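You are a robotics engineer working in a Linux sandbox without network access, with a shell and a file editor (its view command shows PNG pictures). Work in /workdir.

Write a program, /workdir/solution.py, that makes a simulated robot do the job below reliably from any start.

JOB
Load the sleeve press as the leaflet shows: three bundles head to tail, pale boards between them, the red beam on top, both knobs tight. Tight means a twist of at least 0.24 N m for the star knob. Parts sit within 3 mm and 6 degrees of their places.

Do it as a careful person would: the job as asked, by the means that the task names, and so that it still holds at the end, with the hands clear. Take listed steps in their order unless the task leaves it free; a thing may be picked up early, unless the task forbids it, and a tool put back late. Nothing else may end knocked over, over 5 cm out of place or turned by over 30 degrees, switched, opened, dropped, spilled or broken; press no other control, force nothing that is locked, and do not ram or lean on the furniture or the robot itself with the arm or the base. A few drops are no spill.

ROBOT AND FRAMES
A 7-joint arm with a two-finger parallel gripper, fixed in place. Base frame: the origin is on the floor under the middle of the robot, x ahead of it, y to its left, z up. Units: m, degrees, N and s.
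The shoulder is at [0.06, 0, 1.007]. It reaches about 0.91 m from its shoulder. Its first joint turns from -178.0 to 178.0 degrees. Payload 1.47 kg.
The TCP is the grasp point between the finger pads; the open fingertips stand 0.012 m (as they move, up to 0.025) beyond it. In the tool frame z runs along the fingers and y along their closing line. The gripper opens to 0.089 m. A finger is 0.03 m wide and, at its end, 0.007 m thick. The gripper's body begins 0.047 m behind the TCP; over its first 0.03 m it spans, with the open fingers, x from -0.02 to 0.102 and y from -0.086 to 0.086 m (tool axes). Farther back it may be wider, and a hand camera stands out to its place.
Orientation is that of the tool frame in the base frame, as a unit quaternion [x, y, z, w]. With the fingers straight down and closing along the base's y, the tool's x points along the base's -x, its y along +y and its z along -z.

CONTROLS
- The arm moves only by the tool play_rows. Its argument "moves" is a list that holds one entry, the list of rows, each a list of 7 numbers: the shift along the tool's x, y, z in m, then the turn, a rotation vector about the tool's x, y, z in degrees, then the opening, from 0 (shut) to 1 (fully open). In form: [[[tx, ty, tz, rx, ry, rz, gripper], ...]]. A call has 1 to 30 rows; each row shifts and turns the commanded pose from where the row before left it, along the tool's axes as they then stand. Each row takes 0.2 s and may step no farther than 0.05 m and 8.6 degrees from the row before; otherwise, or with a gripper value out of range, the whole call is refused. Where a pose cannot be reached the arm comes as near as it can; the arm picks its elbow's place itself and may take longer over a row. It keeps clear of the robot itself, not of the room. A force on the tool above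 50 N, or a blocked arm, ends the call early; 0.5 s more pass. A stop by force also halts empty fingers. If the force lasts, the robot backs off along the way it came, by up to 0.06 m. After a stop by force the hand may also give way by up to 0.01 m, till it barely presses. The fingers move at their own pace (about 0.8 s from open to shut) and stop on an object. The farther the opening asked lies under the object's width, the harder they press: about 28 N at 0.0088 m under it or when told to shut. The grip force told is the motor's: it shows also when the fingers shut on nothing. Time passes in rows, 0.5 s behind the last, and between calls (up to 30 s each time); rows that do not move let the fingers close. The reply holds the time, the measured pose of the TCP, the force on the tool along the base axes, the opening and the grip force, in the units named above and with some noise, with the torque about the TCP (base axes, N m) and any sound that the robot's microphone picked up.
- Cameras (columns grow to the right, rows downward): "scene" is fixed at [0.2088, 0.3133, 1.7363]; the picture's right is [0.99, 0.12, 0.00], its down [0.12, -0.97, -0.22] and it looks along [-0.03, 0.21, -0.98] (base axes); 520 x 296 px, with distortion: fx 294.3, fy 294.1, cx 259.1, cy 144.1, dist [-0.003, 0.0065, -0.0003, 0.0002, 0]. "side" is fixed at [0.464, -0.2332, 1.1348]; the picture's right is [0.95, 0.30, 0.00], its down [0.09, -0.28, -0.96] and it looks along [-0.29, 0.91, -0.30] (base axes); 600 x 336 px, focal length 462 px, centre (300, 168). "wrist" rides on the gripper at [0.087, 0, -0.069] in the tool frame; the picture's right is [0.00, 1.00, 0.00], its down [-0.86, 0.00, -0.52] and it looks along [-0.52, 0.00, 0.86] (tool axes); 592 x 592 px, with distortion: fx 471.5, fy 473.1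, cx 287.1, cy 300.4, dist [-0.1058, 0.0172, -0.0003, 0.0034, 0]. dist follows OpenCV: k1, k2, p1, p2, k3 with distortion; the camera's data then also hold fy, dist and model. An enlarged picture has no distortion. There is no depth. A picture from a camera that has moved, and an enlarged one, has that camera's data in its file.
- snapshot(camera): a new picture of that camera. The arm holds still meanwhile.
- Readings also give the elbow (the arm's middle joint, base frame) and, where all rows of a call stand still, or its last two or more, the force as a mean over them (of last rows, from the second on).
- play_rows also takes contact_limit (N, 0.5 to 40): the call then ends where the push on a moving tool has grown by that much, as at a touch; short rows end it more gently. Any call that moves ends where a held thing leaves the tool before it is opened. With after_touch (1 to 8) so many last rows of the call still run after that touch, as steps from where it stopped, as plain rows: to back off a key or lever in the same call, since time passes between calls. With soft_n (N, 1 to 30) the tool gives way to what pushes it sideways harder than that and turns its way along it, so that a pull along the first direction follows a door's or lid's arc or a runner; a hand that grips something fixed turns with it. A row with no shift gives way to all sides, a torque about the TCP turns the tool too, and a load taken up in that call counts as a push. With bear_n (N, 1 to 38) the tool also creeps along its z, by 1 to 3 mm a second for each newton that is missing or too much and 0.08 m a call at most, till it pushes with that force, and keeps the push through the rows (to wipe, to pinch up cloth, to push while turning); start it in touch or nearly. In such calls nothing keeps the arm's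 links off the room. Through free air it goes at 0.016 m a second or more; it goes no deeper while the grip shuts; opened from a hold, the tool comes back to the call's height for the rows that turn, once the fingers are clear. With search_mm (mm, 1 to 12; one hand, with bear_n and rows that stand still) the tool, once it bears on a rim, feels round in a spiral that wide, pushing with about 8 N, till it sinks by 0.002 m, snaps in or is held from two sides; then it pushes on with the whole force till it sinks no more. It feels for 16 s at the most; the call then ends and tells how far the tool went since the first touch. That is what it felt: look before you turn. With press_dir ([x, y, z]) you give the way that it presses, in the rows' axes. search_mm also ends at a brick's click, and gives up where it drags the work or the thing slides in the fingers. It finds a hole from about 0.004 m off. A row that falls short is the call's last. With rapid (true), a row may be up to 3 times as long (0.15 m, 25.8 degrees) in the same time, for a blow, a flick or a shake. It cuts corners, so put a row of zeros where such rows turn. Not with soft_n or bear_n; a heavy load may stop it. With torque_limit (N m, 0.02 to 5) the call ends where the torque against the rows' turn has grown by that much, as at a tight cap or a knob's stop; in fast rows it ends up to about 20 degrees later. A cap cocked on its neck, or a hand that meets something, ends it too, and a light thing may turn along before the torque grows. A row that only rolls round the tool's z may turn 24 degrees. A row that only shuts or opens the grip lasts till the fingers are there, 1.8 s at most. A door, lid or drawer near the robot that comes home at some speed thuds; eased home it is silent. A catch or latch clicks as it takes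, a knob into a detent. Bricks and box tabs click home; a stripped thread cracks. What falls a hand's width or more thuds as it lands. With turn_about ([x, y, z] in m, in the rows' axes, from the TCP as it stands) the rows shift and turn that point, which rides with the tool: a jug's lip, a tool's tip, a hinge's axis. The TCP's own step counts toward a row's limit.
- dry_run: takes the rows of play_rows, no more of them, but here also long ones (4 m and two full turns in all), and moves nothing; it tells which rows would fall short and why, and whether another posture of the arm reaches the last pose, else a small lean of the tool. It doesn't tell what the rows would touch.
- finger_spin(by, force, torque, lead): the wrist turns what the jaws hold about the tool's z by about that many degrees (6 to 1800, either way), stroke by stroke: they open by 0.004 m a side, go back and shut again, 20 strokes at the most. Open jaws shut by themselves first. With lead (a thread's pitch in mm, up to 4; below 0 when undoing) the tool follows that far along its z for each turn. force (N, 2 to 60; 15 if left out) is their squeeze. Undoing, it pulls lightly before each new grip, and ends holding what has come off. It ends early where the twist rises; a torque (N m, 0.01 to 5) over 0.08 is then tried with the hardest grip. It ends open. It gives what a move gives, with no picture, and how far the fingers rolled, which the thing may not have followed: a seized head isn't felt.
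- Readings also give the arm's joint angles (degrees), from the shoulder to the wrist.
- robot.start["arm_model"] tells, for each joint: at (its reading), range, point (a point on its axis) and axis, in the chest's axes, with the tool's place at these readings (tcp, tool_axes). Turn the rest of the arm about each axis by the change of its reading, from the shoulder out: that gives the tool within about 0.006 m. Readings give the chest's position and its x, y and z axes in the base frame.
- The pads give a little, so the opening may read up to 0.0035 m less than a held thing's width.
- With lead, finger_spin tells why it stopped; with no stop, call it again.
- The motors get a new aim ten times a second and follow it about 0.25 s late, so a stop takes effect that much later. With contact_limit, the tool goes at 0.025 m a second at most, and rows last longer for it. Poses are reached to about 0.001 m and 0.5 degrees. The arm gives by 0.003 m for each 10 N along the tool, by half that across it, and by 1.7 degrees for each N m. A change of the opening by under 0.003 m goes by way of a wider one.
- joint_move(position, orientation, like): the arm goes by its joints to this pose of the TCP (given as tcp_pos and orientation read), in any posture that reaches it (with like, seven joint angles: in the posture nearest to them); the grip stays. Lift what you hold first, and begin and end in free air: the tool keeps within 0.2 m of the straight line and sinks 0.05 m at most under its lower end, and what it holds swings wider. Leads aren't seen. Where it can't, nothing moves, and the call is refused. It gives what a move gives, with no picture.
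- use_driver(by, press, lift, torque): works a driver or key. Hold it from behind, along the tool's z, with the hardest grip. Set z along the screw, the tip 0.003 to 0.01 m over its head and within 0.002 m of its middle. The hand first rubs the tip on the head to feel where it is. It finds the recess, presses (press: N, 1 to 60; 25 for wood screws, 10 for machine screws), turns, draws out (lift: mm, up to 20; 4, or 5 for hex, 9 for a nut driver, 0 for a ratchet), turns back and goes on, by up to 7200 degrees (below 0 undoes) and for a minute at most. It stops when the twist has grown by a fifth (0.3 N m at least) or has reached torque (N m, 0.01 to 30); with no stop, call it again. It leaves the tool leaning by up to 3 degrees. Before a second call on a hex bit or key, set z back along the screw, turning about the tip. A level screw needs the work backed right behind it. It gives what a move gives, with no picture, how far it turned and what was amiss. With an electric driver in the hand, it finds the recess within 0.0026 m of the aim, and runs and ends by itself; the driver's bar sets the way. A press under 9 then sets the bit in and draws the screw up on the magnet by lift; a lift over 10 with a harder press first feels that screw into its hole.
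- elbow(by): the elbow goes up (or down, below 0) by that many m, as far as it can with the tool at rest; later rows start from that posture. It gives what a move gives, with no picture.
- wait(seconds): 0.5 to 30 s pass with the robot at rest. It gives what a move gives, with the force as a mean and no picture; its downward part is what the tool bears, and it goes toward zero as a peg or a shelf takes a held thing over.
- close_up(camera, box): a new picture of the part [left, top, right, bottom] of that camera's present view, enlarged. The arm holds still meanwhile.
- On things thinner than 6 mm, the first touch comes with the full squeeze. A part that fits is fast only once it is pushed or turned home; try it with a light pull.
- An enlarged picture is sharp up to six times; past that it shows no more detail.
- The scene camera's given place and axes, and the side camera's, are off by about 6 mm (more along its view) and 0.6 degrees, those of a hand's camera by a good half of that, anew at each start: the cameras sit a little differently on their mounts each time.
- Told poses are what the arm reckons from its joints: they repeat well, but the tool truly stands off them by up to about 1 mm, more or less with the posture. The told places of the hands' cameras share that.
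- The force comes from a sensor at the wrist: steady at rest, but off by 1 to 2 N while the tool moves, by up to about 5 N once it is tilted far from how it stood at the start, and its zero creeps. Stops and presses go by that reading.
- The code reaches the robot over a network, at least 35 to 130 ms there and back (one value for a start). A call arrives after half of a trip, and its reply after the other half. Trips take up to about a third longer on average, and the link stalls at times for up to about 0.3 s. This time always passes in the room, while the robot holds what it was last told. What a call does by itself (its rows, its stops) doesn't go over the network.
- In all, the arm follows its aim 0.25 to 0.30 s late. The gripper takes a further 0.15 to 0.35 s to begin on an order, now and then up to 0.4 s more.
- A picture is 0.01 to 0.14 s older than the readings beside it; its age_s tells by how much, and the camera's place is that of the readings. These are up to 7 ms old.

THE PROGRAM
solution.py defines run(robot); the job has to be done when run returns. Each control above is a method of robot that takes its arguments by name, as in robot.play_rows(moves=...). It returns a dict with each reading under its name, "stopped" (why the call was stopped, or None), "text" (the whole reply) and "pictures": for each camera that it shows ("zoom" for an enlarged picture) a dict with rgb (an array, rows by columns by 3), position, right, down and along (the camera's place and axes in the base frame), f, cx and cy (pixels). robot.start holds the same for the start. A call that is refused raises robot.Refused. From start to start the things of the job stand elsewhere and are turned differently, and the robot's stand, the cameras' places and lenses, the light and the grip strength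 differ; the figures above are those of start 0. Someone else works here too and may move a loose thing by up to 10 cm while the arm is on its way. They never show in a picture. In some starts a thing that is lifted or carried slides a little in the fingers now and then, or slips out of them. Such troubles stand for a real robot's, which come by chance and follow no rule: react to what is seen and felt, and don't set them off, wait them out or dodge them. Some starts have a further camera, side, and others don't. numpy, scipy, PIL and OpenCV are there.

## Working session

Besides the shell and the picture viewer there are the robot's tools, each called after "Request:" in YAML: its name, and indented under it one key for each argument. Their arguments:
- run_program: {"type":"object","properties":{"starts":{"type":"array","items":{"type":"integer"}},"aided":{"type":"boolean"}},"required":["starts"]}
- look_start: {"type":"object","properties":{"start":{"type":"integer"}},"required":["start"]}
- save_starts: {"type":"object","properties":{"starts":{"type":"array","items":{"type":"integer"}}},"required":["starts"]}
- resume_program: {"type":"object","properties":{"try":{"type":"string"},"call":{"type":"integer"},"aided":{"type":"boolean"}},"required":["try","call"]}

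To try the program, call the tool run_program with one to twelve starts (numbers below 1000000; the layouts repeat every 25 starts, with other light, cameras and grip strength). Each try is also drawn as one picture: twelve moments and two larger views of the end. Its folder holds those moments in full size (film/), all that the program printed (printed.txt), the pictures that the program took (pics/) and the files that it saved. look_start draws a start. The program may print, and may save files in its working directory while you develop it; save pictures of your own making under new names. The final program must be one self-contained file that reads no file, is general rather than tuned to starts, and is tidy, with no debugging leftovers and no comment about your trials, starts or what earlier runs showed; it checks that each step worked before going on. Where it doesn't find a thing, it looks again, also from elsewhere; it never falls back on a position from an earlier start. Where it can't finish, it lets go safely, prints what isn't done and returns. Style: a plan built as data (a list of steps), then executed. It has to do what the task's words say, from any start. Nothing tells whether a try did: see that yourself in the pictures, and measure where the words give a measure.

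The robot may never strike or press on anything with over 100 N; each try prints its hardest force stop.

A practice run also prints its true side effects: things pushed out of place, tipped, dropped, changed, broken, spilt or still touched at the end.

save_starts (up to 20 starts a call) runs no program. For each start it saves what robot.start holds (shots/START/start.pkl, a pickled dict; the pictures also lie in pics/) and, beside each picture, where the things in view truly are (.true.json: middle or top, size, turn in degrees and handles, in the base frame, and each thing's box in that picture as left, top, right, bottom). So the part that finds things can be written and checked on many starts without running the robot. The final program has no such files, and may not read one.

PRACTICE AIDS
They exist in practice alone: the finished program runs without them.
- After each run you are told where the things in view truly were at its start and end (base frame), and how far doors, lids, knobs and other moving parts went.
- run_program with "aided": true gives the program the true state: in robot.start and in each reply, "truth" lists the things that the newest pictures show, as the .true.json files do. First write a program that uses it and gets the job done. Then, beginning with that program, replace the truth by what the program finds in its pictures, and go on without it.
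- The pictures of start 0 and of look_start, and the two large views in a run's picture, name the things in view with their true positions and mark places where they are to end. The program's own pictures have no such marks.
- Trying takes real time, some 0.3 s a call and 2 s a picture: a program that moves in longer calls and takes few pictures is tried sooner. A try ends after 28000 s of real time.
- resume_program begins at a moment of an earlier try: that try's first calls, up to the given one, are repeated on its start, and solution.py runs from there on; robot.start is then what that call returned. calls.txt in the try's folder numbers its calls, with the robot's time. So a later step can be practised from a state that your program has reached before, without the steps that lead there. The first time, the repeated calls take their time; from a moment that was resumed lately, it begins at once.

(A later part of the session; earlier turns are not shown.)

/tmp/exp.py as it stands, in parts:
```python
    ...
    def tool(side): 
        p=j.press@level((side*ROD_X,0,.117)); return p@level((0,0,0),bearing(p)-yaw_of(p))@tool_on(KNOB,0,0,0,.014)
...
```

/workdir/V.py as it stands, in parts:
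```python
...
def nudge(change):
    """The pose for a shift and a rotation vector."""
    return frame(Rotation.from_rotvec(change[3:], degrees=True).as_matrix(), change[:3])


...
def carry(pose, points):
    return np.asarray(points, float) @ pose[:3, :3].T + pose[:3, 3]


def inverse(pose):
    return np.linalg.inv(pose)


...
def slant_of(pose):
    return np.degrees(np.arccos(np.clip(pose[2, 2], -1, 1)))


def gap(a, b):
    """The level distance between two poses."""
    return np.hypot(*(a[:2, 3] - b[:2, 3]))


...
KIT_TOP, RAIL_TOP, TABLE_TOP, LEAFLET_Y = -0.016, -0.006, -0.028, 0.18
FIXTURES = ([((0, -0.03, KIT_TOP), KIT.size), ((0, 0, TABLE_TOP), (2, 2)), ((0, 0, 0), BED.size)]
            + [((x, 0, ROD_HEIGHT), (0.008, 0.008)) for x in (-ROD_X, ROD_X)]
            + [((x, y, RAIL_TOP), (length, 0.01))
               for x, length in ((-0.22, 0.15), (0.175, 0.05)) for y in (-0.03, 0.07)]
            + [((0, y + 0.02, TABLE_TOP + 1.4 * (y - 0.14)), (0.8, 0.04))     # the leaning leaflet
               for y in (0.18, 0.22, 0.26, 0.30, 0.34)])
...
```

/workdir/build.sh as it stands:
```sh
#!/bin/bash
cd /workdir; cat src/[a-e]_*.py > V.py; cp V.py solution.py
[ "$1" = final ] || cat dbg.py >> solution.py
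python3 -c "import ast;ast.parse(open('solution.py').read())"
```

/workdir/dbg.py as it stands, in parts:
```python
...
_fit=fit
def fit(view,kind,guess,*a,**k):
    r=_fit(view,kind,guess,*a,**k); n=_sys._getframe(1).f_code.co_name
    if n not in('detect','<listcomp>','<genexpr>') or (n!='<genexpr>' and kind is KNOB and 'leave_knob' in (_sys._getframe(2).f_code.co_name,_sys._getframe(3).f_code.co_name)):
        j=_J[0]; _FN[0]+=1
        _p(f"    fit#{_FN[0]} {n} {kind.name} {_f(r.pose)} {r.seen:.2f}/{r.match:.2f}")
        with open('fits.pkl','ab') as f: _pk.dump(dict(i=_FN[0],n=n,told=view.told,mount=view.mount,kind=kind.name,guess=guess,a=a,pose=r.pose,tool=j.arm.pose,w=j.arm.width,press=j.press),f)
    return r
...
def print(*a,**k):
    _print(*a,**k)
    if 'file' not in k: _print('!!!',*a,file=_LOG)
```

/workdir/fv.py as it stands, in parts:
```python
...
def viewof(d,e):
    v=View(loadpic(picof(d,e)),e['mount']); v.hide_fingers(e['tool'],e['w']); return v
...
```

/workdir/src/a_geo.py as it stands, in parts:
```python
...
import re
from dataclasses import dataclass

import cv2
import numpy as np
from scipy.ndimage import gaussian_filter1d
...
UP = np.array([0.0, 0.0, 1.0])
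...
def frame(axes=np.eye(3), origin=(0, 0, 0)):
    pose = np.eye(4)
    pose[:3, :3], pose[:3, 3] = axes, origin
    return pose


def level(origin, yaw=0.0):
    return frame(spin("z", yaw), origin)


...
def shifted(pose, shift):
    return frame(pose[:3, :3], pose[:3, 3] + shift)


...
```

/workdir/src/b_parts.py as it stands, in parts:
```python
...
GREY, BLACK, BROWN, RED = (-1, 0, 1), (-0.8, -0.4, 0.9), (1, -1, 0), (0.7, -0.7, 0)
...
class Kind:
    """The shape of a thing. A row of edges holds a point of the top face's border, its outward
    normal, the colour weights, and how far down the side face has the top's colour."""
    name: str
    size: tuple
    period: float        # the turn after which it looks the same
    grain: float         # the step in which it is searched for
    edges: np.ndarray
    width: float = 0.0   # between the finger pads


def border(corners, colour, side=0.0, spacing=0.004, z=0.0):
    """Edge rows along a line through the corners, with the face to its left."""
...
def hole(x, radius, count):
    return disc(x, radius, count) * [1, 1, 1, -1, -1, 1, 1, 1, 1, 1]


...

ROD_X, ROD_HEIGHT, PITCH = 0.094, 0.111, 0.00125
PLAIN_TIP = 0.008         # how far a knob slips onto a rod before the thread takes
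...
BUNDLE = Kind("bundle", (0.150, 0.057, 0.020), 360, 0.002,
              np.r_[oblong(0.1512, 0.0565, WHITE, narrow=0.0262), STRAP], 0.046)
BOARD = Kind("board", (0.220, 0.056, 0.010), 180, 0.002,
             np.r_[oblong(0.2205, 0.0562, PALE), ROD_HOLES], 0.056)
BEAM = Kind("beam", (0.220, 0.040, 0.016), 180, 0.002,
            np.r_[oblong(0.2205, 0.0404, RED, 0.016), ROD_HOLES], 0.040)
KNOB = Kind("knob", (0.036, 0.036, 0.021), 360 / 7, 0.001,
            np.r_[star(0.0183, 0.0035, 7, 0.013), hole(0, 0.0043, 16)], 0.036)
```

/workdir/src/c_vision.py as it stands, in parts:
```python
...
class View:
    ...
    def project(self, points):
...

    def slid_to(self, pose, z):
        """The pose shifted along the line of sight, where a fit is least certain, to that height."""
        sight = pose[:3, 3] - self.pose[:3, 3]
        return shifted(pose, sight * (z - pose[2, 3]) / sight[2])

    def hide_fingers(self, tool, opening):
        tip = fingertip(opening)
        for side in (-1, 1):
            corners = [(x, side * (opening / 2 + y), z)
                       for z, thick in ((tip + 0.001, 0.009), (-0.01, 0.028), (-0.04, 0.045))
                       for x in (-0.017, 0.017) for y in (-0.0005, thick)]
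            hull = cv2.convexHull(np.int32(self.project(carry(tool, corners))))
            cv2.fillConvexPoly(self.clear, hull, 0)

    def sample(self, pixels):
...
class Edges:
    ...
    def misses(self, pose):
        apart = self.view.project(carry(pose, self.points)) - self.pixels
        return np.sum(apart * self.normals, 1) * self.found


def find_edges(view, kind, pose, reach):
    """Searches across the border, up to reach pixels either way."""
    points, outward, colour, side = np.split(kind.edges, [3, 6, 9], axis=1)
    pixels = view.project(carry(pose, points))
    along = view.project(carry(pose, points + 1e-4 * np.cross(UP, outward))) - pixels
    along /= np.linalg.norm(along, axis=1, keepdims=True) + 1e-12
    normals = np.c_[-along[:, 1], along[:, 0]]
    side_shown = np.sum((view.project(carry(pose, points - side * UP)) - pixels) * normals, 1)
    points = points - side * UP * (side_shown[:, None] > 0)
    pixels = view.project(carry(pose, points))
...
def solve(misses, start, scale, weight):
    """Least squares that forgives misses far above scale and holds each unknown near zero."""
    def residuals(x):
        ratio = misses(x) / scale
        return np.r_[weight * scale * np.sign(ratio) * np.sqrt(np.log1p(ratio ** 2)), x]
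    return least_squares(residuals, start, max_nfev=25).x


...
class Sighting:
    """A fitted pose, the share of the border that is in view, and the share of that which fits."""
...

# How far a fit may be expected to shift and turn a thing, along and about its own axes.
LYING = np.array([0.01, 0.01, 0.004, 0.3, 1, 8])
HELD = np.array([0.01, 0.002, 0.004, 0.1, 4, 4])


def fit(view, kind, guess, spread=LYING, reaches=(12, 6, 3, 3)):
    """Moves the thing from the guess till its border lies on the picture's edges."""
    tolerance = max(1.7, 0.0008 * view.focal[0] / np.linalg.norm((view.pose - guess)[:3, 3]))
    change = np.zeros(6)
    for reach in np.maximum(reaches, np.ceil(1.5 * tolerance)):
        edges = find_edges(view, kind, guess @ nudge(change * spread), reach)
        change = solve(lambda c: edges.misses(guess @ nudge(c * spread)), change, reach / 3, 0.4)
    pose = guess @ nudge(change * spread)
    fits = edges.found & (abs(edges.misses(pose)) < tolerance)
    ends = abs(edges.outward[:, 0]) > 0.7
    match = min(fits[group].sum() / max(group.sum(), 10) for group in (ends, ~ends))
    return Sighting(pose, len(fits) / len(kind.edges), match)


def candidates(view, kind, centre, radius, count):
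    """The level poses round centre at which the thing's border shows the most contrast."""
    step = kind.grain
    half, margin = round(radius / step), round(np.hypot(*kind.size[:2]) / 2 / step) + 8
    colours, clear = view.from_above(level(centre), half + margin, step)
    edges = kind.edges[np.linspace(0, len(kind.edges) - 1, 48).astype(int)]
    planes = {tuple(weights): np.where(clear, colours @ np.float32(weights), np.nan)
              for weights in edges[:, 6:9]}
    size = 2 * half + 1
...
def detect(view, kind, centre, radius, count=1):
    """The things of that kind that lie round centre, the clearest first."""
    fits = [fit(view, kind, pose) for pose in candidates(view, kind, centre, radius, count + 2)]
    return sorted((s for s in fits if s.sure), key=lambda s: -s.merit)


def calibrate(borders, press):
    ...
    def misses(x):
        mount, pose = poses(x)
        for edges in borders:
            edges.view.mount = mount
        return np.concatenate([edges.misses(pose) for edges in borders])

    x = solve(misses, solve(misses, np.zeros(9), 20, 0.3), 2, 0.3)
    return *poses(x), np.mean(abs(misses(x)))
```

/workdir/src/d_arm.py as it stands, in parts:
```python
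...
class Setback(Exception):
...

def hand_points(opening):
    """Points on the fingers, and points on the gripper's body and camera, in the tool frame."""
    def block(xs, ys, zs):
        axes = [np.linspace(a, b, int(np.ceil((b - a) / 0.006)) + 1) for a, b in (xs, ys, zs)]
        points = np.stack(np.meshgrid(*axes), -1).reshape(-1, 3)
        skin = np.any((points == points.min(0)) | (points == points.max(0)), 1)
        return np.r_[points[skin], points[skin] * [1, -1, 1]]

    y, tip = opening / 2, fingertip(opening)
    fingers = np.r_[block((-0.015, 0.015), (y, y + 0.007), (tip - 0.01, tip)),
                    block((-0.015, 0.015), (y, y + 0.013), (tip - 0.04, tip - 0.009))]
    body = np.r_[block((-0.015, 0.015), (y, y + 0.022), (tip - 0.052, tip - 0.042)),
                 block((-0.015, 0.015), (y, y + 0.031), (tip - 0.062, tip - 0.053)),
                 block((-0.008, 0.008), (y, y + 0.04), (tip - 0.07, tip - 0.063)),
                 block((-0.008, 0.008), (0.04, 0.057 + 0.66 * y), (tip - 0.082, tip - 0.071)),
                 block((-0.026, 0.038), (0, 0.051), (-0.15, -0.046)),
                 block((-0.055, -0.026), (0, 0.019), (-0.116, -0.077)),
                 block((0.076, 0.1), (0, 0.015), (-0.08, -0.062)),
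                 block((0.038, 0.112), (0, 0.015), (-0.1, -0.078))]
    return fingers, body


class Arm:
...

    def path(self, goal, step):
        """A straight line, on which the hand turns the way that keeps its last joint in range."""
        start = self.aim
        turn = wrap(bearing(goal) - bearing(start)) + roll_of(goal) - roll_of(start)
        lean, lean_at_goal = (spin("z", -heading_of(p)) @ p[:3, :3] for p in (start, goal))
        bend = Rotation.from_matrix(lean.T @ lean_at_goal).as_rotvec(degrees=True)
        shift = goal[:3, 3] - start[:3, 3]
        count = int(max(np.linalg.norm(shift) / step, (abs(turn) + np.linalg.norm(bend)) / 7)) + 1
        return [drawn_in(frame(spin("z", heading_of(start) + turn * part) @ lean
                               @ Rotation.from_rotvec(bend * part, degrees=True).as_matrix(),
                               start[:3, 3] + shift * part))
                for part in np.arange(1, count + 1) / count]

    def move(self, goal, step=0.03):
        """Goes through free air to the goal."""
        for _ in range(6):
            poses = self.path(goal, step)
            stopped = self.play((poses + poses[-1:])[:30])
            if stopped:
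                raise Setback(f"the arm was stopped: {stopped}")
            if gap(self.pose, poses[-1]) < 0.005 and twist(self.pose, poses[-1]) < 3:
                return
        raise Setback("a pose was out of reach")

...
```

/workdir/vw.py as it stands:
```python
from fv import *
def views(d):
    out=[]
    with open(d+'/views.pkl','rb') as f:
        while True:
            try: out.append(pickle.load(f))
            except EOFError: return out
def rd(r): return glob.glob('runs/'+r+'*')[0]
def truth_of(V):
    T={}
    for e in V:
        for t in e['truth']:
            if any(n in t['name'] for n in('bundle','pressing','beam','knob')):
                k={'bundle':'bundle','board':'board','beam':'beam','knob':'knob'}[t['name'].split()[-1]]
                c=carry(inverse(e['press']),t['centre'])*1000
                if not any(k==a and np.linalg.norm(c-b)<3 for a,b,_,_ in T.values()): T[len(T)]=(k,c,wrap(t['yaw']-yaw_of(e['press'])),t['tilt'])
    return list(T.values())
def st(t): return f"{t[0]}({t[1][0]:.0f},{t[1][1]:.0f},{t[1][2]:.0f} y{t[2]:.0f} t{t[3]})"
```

View /tmp/m.png

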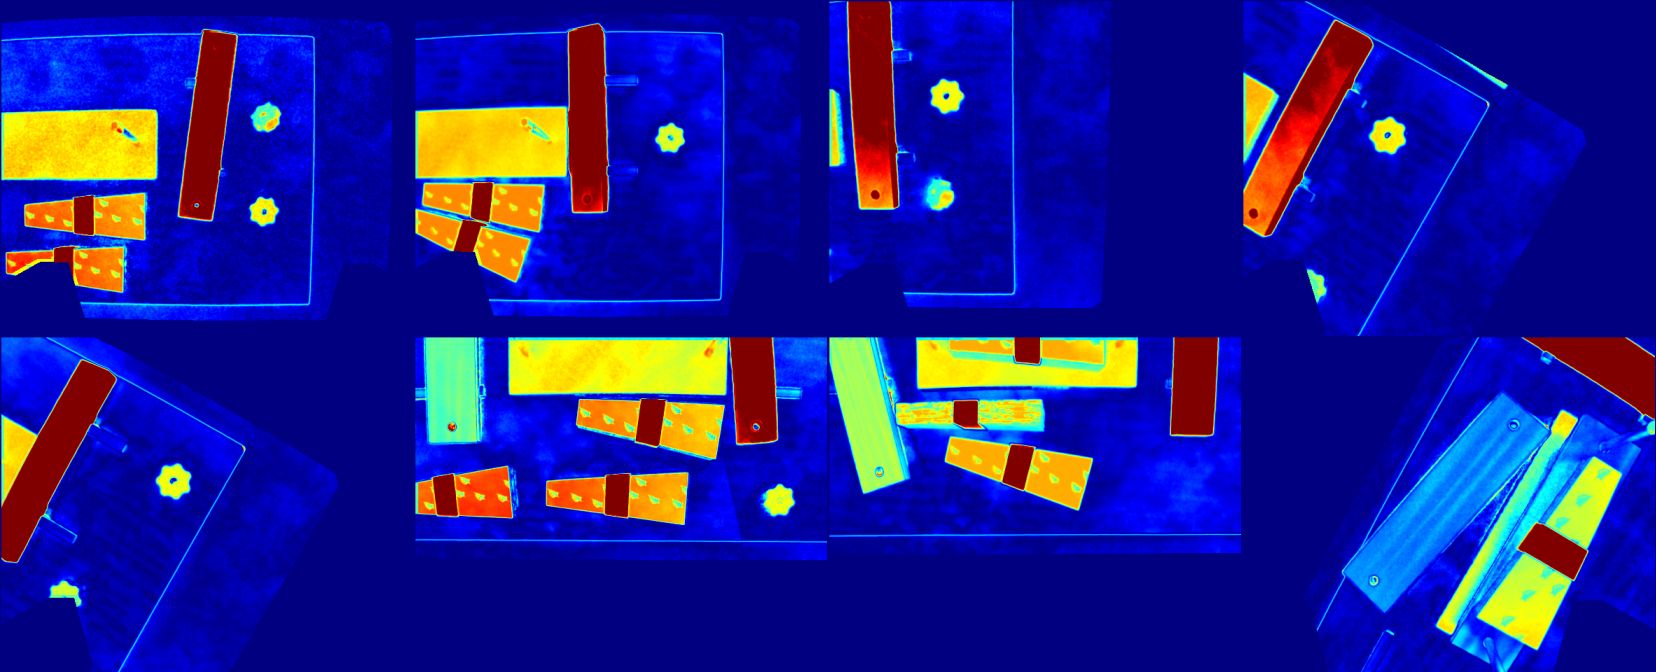

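```bash
cd /workdir && python3 - <<'E'
def sub(p,a,b):
    s=open(p).read(); assert a in s,a; open(p,'w').write(s.replace(a,b))
# ---- parts
sub('src/b_parts.py','''    """The shape of a thing. A row of edges holds a point of the top face's border, its outward
    normal, the colour weights, and how far down the side face has the top's colour."""
''','''    """The shape of a thing. A row of edges holds a point of the top face's border, its outward
    normal, the colour weights, and how far down the side face has the top's colour."""
''')
sub('src/b_parts.py','''    width: float = 0.0   # between the finger pads
''','''    width: float = 0.0   # between the finger pads, at its middle
    solids: tuple = ()   # the corners of the convex pieces that it is made of
''')
sub('src/b_parts.py','''ROD_X, ROD_HEIGHT, PITCH''','''def slab(length, width, height, narrow=None):
    return np.array([(x, side * y / 2, z) for x, y in ((-length / 2, narrow or width), (length / 2, width))
                     for side in (-1, 1) for z in (0, -height)])


def drum(radius, top, bottom):
    return np.array([(radius * np.cos(turn), radius * np.sin(turn), z)
                     for turn in np.arange(16) * np.pi / 8 for z in (top, bottom)])


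ROD_X, ROD_HEIGHT, PITCH''')
sub('src/b_parts.py','STRAP], 0.046)','STRAP], 0.046,\n              (slab(0.151, 0.057, 0.020, narrow=0.027),))')
sub('src/b_parts.py','ROD_HOLES], 0.056)','ROD_HOLES], 0.056, (slab(0.220, 0.056, 0.010),))')
sub('src/b_parts.py','ROD_HOLES], 0.040)','ROD_HOLES], 0.040, (slab(0.220, 0.040, 0.016),))')
sub('src/b_parts.py','hole(0, 0.0043, 16)], 0.036)','hole(0, 0.0043, 16)], 0.036,\n            (drum(0.0168, 0, -0.013), drum(0.010, -0.013, -0.021)))')
# ---- vision
s=open('src/c_vision.py').read()
a=s.index("# How far a fit may be"); b=s.index("def candidates(")
s=s[:a]+'''# How far a fit may be expected to shift and turn a thing, along and about its own axes.
LYING = np.array([0.01, 0.01, 0.004, 0.3, 1, 8])
HELD = np.array([0.01, 0.002, 0.004, 0.1, 4, 4])
FALLEN = np.array([0.01, 0.01, 0.015, 10, 6, 8])


def fit(views, kind, guess, spread=LYING, reaches=(12, 6, 3, 3)):
    """Moves the thing from the guess till its border lies on the edges in the pictures."""
    tolerance = max(1.7, min(0.0008 * view.focal[0] / view.distance_to(guess) for view in views))
    change = np.zeros(6)
    for reach in np.maximum(reaches, np.ceil(1.5 * tolerance)):
        borders = [find_edges(view, kind, guess @ nudge(change * spread), reach) for view in views]
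        borders = [edges for edges in borders if len(edges.points) > len(kind.edges) / 5]
        if not borders:
            return Sighting(guess, 0, 0)
        change = solve(lambda c: all_misses(borders, guess @ nudge(c * spread)), change, reach / 3, 0.4)
    pose = guess @ nudge(change * spread)
    matches = sorted(edges.match(pose, tolerance) for edges in borders)
    return Sighting(pose, max(len(edges.points) for edges in borders) / len(kind.edges), np.mean(matches[-2:]))


'''+s[b:]
s=s.replace('''        return np.sum(apart * self.normals, 1) * self.found
''','''        return np.sum(apart * self.normals, 1) * self.found

    def match(self, pose, tolerance):
        """The share of the points that fit, on the ends or on the sides, whichever is less."""
        fits = self.found & (abs(self.misses(pose)) < tolerance)
        ends = abs(self.outward[:, 0]) > 0.7
        return min(fits[group].sum() / max(group.sum(), 10) for group in (ends, ~ends))


def all_misses(borders, pose):
    return np.concatenate([edges.misses(pose) for edges in borders])
''')
s=s.replace('''    def slid_to(self''','''    def distance_to(self, pose):
        return np.linalg.norm((self.pose - pose)[:3, 3])

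    def slid_to(self''')
s=s.replace("fits = [fit(view, kind, pose)","fits = [fit([view], kind, pose)")
s=s.replace("        return np.concatenate([edges.misses(pose) for edges in borders])\n\n    x = solve","        return all_misses(borders, pose)\n\n    x = solve")
open('src/c_vision.py','w').write(s)
s=open('src/e_job.py').read()
s=s.replace("fit(view, ","fit([view], ")
open('src/e_job.py','w').write(s)
sub('dbg.py','def fit(view,kind,guess,*a,**k):\n    r=_fit(view,kind,guess,*a,**k);','def fit(views,kind,guess,*a,**k):\n    view=views[0]; r=_fit(views,kind,guess,*a,**k);')
sub('dbg.py',"    if n not in('detect'","    if len(views)>1 or n in('sightings','joint_fit'): return r\n    if n not in('detect'")
E
./build.sh; cat > t15.py <<'E'
from vw import *
import time
SUP={BUNDLE:3,BOARD:2,BEAM:1,KNOB:2}
def centre(kind,pose,press): return carry(inverse(press),carry(pose,(0,0,-kind.size[2]/2)))*1000
def sets():
    for d in sorted(glob.glob('runs/028*')):
        V=views(d)[-9:]; yield d,V[:6],truth_of(V)
if __name__=='__main__':
  for d,V,T in sets():
    press=V[0]['press']; vs=[viewof(d,e) for e in V]; t0=time.time(); print(d)
    for kind in SUP:
        found=[]; n=0
        for view in vs:
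            eye,along=view.pose[:3,3],view.pose[:3,2]; top=press[2,3]-0.010+kind.size[2]
            for g in candidates(view,kind,eye+along*(top-eye[2])/along[2],0.22,SUP[kind]+1):
                if any(gap(g,s.pose)<0.015 and s.match>0.8 for s in found) or sum(s.match>0.8 for s in found)>=SUP[kind]: continue
                best=None
                for dz in (0,0.012,0.024):
                    s=fit(vs,kind,view.slid_to(g,top+dz),FALLEN,(16,12,6,3,3)); n+=1
                    if best is None or s.match>best.match: best=s
                    if s.match>0.8: break
                found.append(best)
        keep=[]
        for s in sorted(found,key=lambda s:-s.match):
            if not any(gap(s.pose,k.pose)<0.015 for k in keep) and s.match>0.35: keep.append(s)
        out=[]
        for s in keep:
            c=centre(kind,s.pose,press); t=min((t for t in T if t[0]==kind.name),key=lambda t:np.linalg.norm(t[1]-c),default=None)
            if t is None or np.linalg.norm(t[1]-c)>15: out.append(f"FALSE({c[0]:.0f},{c[1]:.0f}) m{s.match:.2f}"); continue
            out.append(f"[e{np.linalg.norm(t[1]-c):.1f} t{t[3]}/{slant_of(s.pose):.0f} m{s.match:.2f}]")
        print('  ',kind.name,n,*out)
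    print('   %.0fs'%(time.time()-t0))
E
python3 t15.py
```

```text
runs/028_start1001
   bundle 3 [e0.5 t0/1 m1.00] [e0.6 t0/2 m1.00] [e0.7 t0/1 m1.00]
   board 2 [e0.6 t0/0 m1.00] [e0.5 t0/1 m1.00]
   beam 4 [e0.5 t0/1 m1.00]
   knob 31 [e1.4 t0/6 m0.91] [e2.9 t45/34 m0.74] FALSE(-38,263) m0.55 FALSE(-78,275) m0.50
   17s
runs/028_start1002
   bundle 3 [e1.1 t0/1 m1.00] [e0.9 t0/2 m1.00] [e0.6 t0/1 m0.98]
   board 2 [e1.0 t0/0 m1.00] [e0.7 t0/1 m1.00]
   beam 1 [e2.0 t20/17 m0.99]
   knob 16 [e1.6 t0/3 m0.87] FALSE(-79,266) m0.42
   13s
runs/028_start1003
   bundle 53 [e1.6 t0/1 m1.00] [e0.7 t16/15 m0.97] [e1.4 t0/1 m0.67] FALSE(391,-234) m0.49 FALSE(-220,-72) m0.44 FALSE(416,-235) m0.43
   board 2 [e1.0 t0/1 m1.00] [e1.1 t0/1 m1.00]
   beam 4 [e0.8 t0/2 m0.98]
   knob 8 [e0.9 t45/42 m0.89] [e1.0 t0/4 m0.88]
   26s
runs/028_start1005
   bundle 3 [e1.5 t0/2 m1.00] [e1.5 t0/2 m1.00] [e1.4 t0/2 m1.00]
   board 2 [e1.9 t0/0 m1.00] [e1.6 t0/1 m1.00]
   beam 1 [e1.3 t0/1 m0.98]
   knob 5 [e1.2 t0/4 m0.93] [e5.1 t180/8 m0.85]
   12s
runs/028_start1009
   bundle 3 [e0.9 t0/1 m1.00] [e1.5 t0/1 m1.00] [e1.6 t0/1 m1.00]
   board 2 [e1.1 t0/1 m1.00] [e1.3 t0/0 m1.00]
   beam 1 [e1.0 t0/2 m0.97]
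   knob 2 [e2.3 t0/6 m0.93] [e1.9 t0/4 m0.82]
   12s
runs/028_start1012
   bundle 47 [e0.6 t0/1 m1.00] [e1.3 t0/0 m0.97] [e0.9 t0/1 m0.66] FALSE(122,-92) m0.52 FALSE(66,249) m0.51 FALSE(413,-226) m0.49 FALSE(-220,-72) m0.42 FALSE(-54,-78) m0.42 FALSE(184,58) m0.38 FALSE(92,-38) m0.37
   board 2 [e1.0 t0/0 m1.00] [e0.6 t0/1 m1.00]
   beam 1 [e1.2 t18/18 m0.98]
   knob 5 [e2.4 t0/5 m0.96] [e1.6 t0/3 m0.90]
   23s
runs/028_start1013
   bundle 3 [e1.1 t0/1 m1.00] [e1.5 t0/2 m1.00] [e1.8 t0/2 m1.00]
   board 2 [e1.5 t0/0 m1.00] [e1.2 t0/1 m1.00]
   beam 1 [e1.6 t22/14 m0.97]
   knob 25 [e2.2 t0/3 m0.99] FALSE(-21,216) m0.44
   16s
runs/028_start1021
   bundle 3 [e1.1 t0/1 m1.00] [e0.6 t0/0 m1.00] [e1.5 t0/0 m1.00]
   board 2 [e1.5 t0/0 m1.00] [e0.3 t0/0 m1.00]
   beam 4 [e1.7 t14/17 m0.96]
   knob 5 [e1.1 t0/2 m0.93] [e1.9 t0/3 m0.86]
   14s
```

```bash
cd /workdir && git -C /workdir status >/dev/null 2>&1; cp -r src src_bak3 && python3 - <<'E'
def sub(p,a,b):
    s=open(p).read(); assert a in s,a; open(p,'w').write(s.replace(a,b))
p='src/b_parts.py'
sub(p,'''    solids: tuple = ()   # the corners of the convex pieces that it is made of
''','''    solids: tuple = ()   # the corners of the convex pieces that it is made of
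    taper: float = 0.0   # how the width grows along its length
''')
sub(p,"(slab(0.151, 0.057, 0.020, narrow=0.027),))","(slab(0.151, 0.057, 0.020, narrow=0.027),), 0.2)")
p='src/c_vision.py'
sub(p,'''    def hide_fingers(self''','''    def fill(self, picture, corners, value):
        """Paints the convex body that has these corners."""
        cv2.fillConvexPoly(picture, cv2.convexHull(np.int32(np.rint(self.project(corners)))), value)

    def hide_fingers(self''')
sub(p,'''            hull = cv2.convexHull(np.int32(self.project(carry(tool, corners))))
            cv2.fillConvexPoly(self.clear, hull, 0)
''','''            self.fill(self.clear, carry(tool, corners), 0)
''')
s=open(p).read().rstrip('\n')+'''


class Remainder:
    """What a view shows beside the kit board, the table and the known bodies. Its weights are 1
    where there is something else, -1 where there is nothing, and 0 where that can't be told."""

    def __init__(self, view, kit, table, bodies):
        self.view = view
        red, green, blue = np.moveaxis(np.log(view.rgb), 2, 0)
        on_kit, on_table, hidden = (self.area(outlines) for outlines in ([kit], [table], bodies))
        shown = on_table & (view.clear > 0.5) & ~self.grown(hidden)
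        unlike = np.full(red.shape, np.inf)
        for ground in (on_kit, on_table & ~on_kit):
            if np.any(ground & shown):
                warm, cold, light = (c - np.median(c[ground & shown]) for c in (red - green, blue - green, red))
                apart = np.sqrt(warm ** 2 + cold ** 2 + np.maximum(abs(light + 0.1) / 2 - 0.25, 0) ** 2)
                unlike = np.where(self.grown(ground), np.minimum(unlike, apart), unlike)
        self.weights = np.float32(np.clip((unlike - 0.14) / 0.06, -1, 1) * shown)

    def area(self, outlines):
        picture = np.zeros(self.view.clear.shape, np.uint8)
        for corners in outlines:
            self.view.fill(picture, corners, 1)
        return picture > 0

    @staticmethod
    def grown(area):
        return cv2.dilate(np.uint8(area), np.ones((5, 5))) > 0

    def at(self, points):
        return cv2.remap(self.weights, np.float32(self.view.project(points))[:, None], None,
                         cv2.INTER_LINEAR).ravel()

    def under(self, kind, pose):
        """The sum of the weights within the thing's silhouette, and the sum of their sizes."""
        hulls = [cv2.convexHull(np.float32(self.view.project(carry(pose, solid)))) for solid in kind.solids]
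        left, top, width, height = cv2.boundingRect(np.vstack(hulls))
        left, top = max(left, 0), max(top, 0)
        weights = self.weights[top:top + height + 1, left:left + width + 1]
        if not weights.size:
            return np.zeros(2)
        inside = np.zeros(weights.shape, np.uint8)
        for hull in hulls:
            cv2.fillConvexPoly(inside, np.int32(16 * (hull - (left, top))), 1, shift=4)
        return np.array([np.sum(inside * weights), np.sum(inside * abs(weights))])


def standing(kind, axes, middle):
    """The pose with these axes in which the thing has its middle over that point and stands on it."""
    pose = frame(axes, middle + axes[:, 2] * kind.size[2] / 2)
    return shifted(pose, (middle[2] - carry(pose, np.vstack(kind.solids))[:, 2].min()) * UP)


def fit_silhouette(remainders, kind, spot):
    """The pose near the spot on the ground, any way up, in which the thing covers the most of
    what is unexplained. Returns how much that is, how well it fills the silhouette, and the pose."""
    def pose_of(x):
        axes = Rotation.from_euler("ZYX", x[2:], degrees=True).as_matrix()
        return standing(kind, axes, spot + np.r_[x[:2], 0] / 4000)

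    def cover(x):
        return sum(remainder.under(kind, pose_of(x)) for remainder in remainders)

    def climb(x, unknowns, steps):
        best = cover(x)[0]
        for step in steps:
            for change in 3 * [sign * step * row for row in np.eye(5)[unknowns] for sign in (1, -1)]:
                while cover(x + change)[0] > best:
                    x, best = x + change, cover(x + change)[0]
        return best, x

    rolls = (0, 45, 90, 180) if kind is KNOB else (-90, -50, 0, 50, 90)
    starts = [np.array([0.0, 0, yaw, 0, roll]) for roll in rolls
              for yaw in range(0, 360, 20 if roll % 180 or kind is not KNOB else 360)]
    rough = sorted((climb(x, [0, 1], [24]) for x in starts), key=lambda result: -result[0])
    best_by_roll = [next(result for result in rough if result[1][4] == roll) for roll in rolls]
    _, x = max((climb(x, slice(5), (12, 6, 3)) for _, x in rough[:3] + best_by_roll),
               key=lambda result: result[0])
    covered, shown = cover(x)
    return covered, covered / max(shown, 1), pose_of(x)


'''
open(p,'w').write(s)
p='src/d_arm.py'
s=open(p).read()
a=s.index("    def path(self, goal, step):"); b=s.index("    def move(self")
body=s[a:b]; s=s[:a]+s[b:]
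body='\n'.join(l[4:] for l in body.split('\n')).replace("def path(self, goal, step):","def path(start, goal, step):").replace("    start = self.aim\n","")
s=s.replace("def hand_points(opening):",body.rstrip('\n')+"\n\n\ndef way_out(tool):\n    \"\"\"The way up along which the fingers slide off what is between them.\"\"\"\n    way = UP - tool[2, 1] * tool[:3, 1]\n    return way / np.linalg.norm(way)\n\n\n@cache\ndef hand_points(opening):")
s=s.replace("self.path(goal","path(self.aim, goal")
s=s.replace('''    def block(xs, ys, zs):
        axes = [np.linspace(a, b, int(np.ceil((b - a) / 0.006)) + 1)''','''    def block(xs, ys, zs, spacing=0.006):
        axes = [np.linspace(a, b, int(np.ceil((b - a) / spacing)) + 1)''')
s=s.replace("block((0.038, 0.112), (0, 0.015), (-0.1, -0.078))]","block((0.038, 0.112), (0, 0.015), (-0.1, -0.078)),\n                 block((-0.045, 0.045), (0, 0.045), (-0.3, -0.15), 0.015)]")
s=s.replace("points on the gripper's body and camera","points on the gripper's body, camera and wrist")
open(p,'w').write(s)
sub('src/a_geo.py',"from dataclasses import dataclass\n","from dataclasses import dataclass\nfrom functools import cache\nfrom itertools import islice, product\n")
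E
cat > t16.py <<'E'
from t15 import *
def bodies(press,things):
    B=[carry(press@level(top),slab(size[0],size[1],top[2]-KIT_TOP)) for top,size in FIXTURES[2:]]
    return B+[carry(p,s) for k,p in things for s in k.solids]
def ring(press,x0,x1,y0,y1,z): return carry(press,border([(x0,y0),(x1,y0),(x1,y1),(x0,y1),(x0,y0)],GREY,spacing=.02,z=z)[:,:3])
def tp(press,t):
    k=KINDS[t[0]]; return k,press@level(t[1]/1000+[0,0,k.size[2]/2],t[2])
cases=[(d,V,T) for d,V,T in sets()]
d=rd('027_start1002'); V=[e for e in views(d) if 'survey' in e['who']][:6]; cases.append((d,V,truth_of(V)))
for d,V,T in cases:
    press=V[0]['press']; vs=[viewof(d,e) for e in V]
    for t in T:
        if not((t[0]=='knob' and t[1][2]>-100) or t[3]>40 and t[0]!='knob'): continue
        t0=time.time(); k=KINDS[t[0]]
        R=[Remainder(v,ring(press,-.31,.31,-.2,.14,KIT_TOP),ring(press,-.42,.42,-.225,.17,TABLE_TOP),bodies(press,[tp(press,o) for o in T if o is not t])) for v in vs]
        spot=carry(press,(t[1][0]/1000+.003,t[1][1]/1000-.003,KIT_TOP)); R=[r for r in R if r.at(spot[None]+0.01*UP)[0]!=0]
        c,q,pose=fit_silhouette(R,k,spot); z=inverse(press)@pose
        print(d[-4:],st(t),len(R),'->',centre(k,pose,press).round(0),'slant %.0f az %.0f cover %.0f q %.2f %.1fs'%(slant_of(pose),np.degrees(np.arctan2(z[1,2],z[0,2])),c,q,time.time()-t0))
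E
./build.sh; python3 t16.py
```

```text
1001 knob(247,30,-1 y-99 t45) 3 -> [247.  31.  -1.] slant 50 az 140 cover 4197 q 0.92 0.7s
1001 knob(244,-79,-6 y-52 t0) 2 -> [247. -80.   3.] slant 132 az 163 cover 2645 q 0.92 0.5s
1002 knob(239,2,-6 y28 t0) 3 -> [239.   4.  -5.] slant 0 az 0 cover 4162 q 0.89 0.6s
1003 knob(243,30,-6 y-58 t0) 3 -> [242.  30.  -4.] slant 9 az -75 cover 4093 q 0.88 0.6s
1003 knob(231,-75,-1 y54 t45) 3 -> [231. -73.   2.] slant 149 az -125 cover 3445 q 0.92 0.6s
1005 knob(241,-115,-6 y123 t180) 2 -> [ 242. -116.   -6.] slant 180 az -33 cover 2585 q 0.94 0.4s
1005 knob(239,59,-6 y1 t0) 3 -> [239.  59.  -5.] slant 0 az 0 cover 4216 q 0.86 0.7s
1009 knob(269,-88,-6 y-112 t0) 2 -> [271. -89.   4.] slant 131 az 105 cover 2620 q 0.92 0.5s
1009 knob(227,23,-6 y5 t0) 3 -> [229.  25.  -4.] slant 9 az -129 cover 4388 q 0.90 0.7s
1012 knob(224,-90,-6 y163 t0) 3 -> [225. -90.  -3.] slant 19 az 162 cover 3903 q 0.91 0.7s
1012 knob(264,69,-6 y-57 t0) 3 -> [264.  73.   1.] slant 152 az -95 cover 4009 q 0.90 0.7s
1013 knob(275,-15,-6 y3 t0) 3 -> [276. -13.  -5.] slant 6 az -150 cover 3833 q 0.92 0.7s
1021 knob(178,-150,-6 y-170 t0) 3 -> [ 179. -151.   -4.] slant 7 az 120 cover 3835 q 0.92 0.7s
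1021 knob(259,41,-6 y-2 t0) 3 -> [259.  44.   1.] slant 153 az -104 cover 4187 q 0.90 0.7s
1002 bundle(-59,-74,5 y-4 t90) 4 -> [-62. -72.  19.] slant 72 az 88 cover 17642 q 0.72 1.7s
1002 knob(260,-30,-6 y0 t0) 3 -> [260. -29.  -5.] slant 0 az 0 cover 3966 q 0.88 0.6s
1002 knob(265,44,-6 y33 t0) 3 -> [265.  47.   2.] slant 144 az -72 cover 4020 q 0.87 0.7s
```

```bash
cd /workdir && ls && wc -l src/*.py
```

```text
V.py
build.sh
dbg.py
dv.py
exp.py
fv.py
inject.py
lay.py
lib0.py
lib1.py
mkexp.py
mkinj.sh
mont.py
pics
proto1.py
runs
shots
show.sh
sm.py
solution.py
src
src_bak1
src_bak2
src_bak3
start0
t1.py
t10.py
t11.py
t12.py
t13.py
t14.py
t15.py
t16.py
t2.py
t3.py
t4.py
t5.py
t6.py
t7.py
t8.py
t9.py
vw.py
   87 src/a_geo.py
   87 src/b_parts.py
  294 src/c_vision.py
  192 src/d_arm.py
  617 src/e_job.py
 1277 total
```

```bash
cd /workdir && cat src/a_geo.py src/b_parts.py
```

```text
"""Load the sleeve press: bundle, board, bundle, board, bundle, beam, two knobs.

Lengths are in metres and angles in degrees. Poses are 4x4 matrices in the base frame. The press
frame has its origin in the middle of the bed's top face, x to the right as the leaflet shows it
and y away from the robot. A part's frame has its origin in the middle of its top face and x along
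its length (on a bundle, towards the wide end).
"""
import re
from dataclasses import dataclass
from functools import cache
from itertools import islice, product

import cv2
import numpy as np
from scipy.ndimage import gaussian_filter1d
from scipy.optimize import least_squares
from scipy.spatial.transform import Rotation

# ---------------------------------------------------------------------------------- geometry

UP = np.array([0.0, 0.0, 1.0])


def wrap(angle, period=360):
    return (angle + period / 2) % period - period / 2


def spin(axis, angle):
    return Rotation.from_euler(axis, angle, degrees=True).as_matrix()


def frame(axes=np.eye(3), origin=(0, 0, 0)):
    pose = np.eye(4)
    pose[:3, :3], pose[:3, 3] = axes, origin
    return pose


def level(origin, yaw=0.0):
    return frame(spin("z", yaw), origin)


def nudge(change):
    """The pose for a shift and a rotation vector."""
    return frame(Rotation.from_rotvec(change[3:], degrees=True).as_matrix(), change[:3])


def step_between(a, b):
    """The shift and the rotation vector, in a's axes, that lead from a to b."""
    step = inverse(a) @ b
    return np.r_[step[:3, 3], Rotation.from_matrix(step[:3, :3]).as_rotvec(degrees=True)]


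def shifted(pose, shift):
    return frame(pose[:3, :3], pose[:3, 3] + shift)


def carry(pose, points):
    return np.asarray(points, float) @ pose[:3, :3].T + pose[:3, 3]


def inverse(pose):
    return np.linalg.inv(pose)


def yaw_of(pose):
    return np.degrees(np.arctan2(pose[1, 0], pose[0, 0]))


def slant_of(pose):
    return np.degrees(np.arccos(np.clip(pose[2, 2], -1, 1)))


def gap(a, b):
    """The level distance between two poses."""
    return np.hypot(*(a[:2, 3] - b[:2, 3]))


def twist(a, b):
    return np.linalg.norm(step_between(a, b)[3:])


def fingertip(opening):
    """How far the fingertips stand beyond the TCP."""
    return np.interp(opening, [0, 0.018, 0.04, 0.055, 0.071, 0.089],
                     [0.0245, 0.0253, 0.024, 0.0222, 0.0185, 0.0123])


# ------------------------------------------------------------------------------------- parts

# Weights of red, green and blue by which a face is brighter than what lies round it.
GREY, BLACK, BROWN, RED = (-1, 0, 1), (-0.8, -0.4, 0.9), (1, -1, 0), (0.7, -0.7, 0)
PALE, WHITE, NOT_YELLOW = (0.6, 0.4, 0), (0, 0.4, 0.6), (0, 0, 0.6)


@dataclass(frozen=True, eq=False)
class Kind:
    """The shape of a thing. A row of edges holds a point of the top face's border, its outward
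    normal, the colour weights, and how far down the side face has the top's colour."""
    name: str
    size: tuple
    period: float        # the turn after which it looks the same
    grain: float         # the step in which it is searched for
    edges: np.ndarray
    width: float = 0.0   # between the finger pads, at its middle
    solids: tuple = ()   # the corners of the convex pieces that it is made of
    taper: float = 0.0   # how the width grows along its length


def border(corners, colour, side=0.0, spacing=0.004, z=0.0):
    """Edge rows along a line through the corners, with the face to its left."""
    rows = []
    for a, b in zip(np.array(corners[:-1]), np.array(corners[1:])):
        length = np.linalg.norm(b - a)
        count = max(1, round(length / spacing))
        normal = np.array([b[1] - a[1], a[0] - b[0]]) / length
        rows += [[*(a + (b - a) * (k + 0.5) / count), z, *normal, 0, *colour, side]
                 for k in range(count)]
    return np.array(rows)


def oblong(length, width, colour, side=0.0, narrow=None, z=0.0):
    x, wide, slim = length / 2, width / 2, (narrow or width) / 2
    return np.r_[border([(-x, -slim), (x, -wide)], colour, side, 0.004, z),
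                 border([(x, wide), (-x, slim)], colour, side, 0.004, z),
                 border([(x, -wide), (x, wide)], colour, side, 0.002, z),
                 border([(-x, slim), (-x, -slim)], colour, side, 0.002, z)]


def disc(x, radius, count):
    turn = np.linspace(0, 2 * np.pi, count + 1)
    return border(np.c_[x + radius * np.cos(turn), radius * np.sin(turn)], PALE)


def hole(x, radius, count):
    return disc(x, radius, count) * [1, 1, 1, -1, -1, 1, 1, 1, 1, 1]


def star(radius, depth, lobes, side):
    turn = np.linspace(0, 2 * np.pi, 8 * lobes + 1)
    reach = radius - depth * (1 - np.cos(lobes * turn)) / 2
    return border(np.c_[reach * np.cos(turn), reach * np.sin(turn)], BLACK, side)


def slab(length, width, height, narrow=None):
    return np.array([(x, side * y / 2, z) for x, y in ((-length / 2, narrow or width), (length / 2, width))
                     for side in (-1, 1) for z in (0, -height)])


def drum(radius, top, bottom):
    return np.array([(radius * np.cos(turn), radius * np.sin(turn), z)
                     for turn in np.arange(16) * np.pi / 8 for z in (top, bottom)])


ROD_X, ROD_HEIGHT, PITCH = 0.094, 0.111, 0.00125
PLAIN_TIP = 0.008         # how far a knob slips onto a rod before the thread takes
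ROD_HOLES = np.r_[hole(ROD_X, 0.0055, 8), hole(-ROD_X, 0.0055, 8)]
STRAP = np.r_[border([(0.0138, 0.018), (0.0138, -0.018)], NOT_YELLOW, spacing=0.002),
              border([(-0.012, -0.018), (-0.012, 0.018)], NOT_YELLOW, spacing=0.002)]

KIT = Kind("kit board", (0.620, 0.340, 0.012), 180, 0.006, oblong(0.620, 0.340, BROWN))
BED = Kind("press bed", (0.230, 0.084, 0.016), 180, 0.002, oblong(0.230, 0.084, GREY, z=-0.0015))
ROD = Kind("rod", (0.008, 0.008, ROD_HEIGHT), 1, 0.0002, np.r_[disc(0, 0.003, 24), disc(0, 0.0041, 24)])
BUNDLE = Kind("bundle", (0.150, 0.057, 0.020), 360, 0.002,
              np.r_[oblong(0.1512, 0.0565, WHITE, narrow=0.0262), STRAP], 0.046,
              (slab(0.151, 0.057, 0.020, narrow=0.027),), 0.2)
BOARD = Kind("board", (0.220, 0.056, 0.010), 180, 0.002,
             np.r_[oblong(0.2205, 0.0562, PALE), ROD_HOLES], 0.056, (slab(0.220, 0.056, 0.010),))
BEAM = Kind("beam", (0.220, 0.040, 0.016), 180, 0.002,
            np.r_[oblong(0.2205, 0.0404, RED, 0.016), ROD_HOLES], 0.040, (slab(0.220, 0.040, 0.016),))
KNOB = Kind("knob", (0.036, 0.036, 0.021), 360 / 7, 0.001,
            np.r_[star(0.0183, 0.0035, 7, 0.013), hole(0, 0.0043, 16)], 0.036,
            (drum(0.0168, 0, -0.013), drum(0.010, -0.013, -0.021)))
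```

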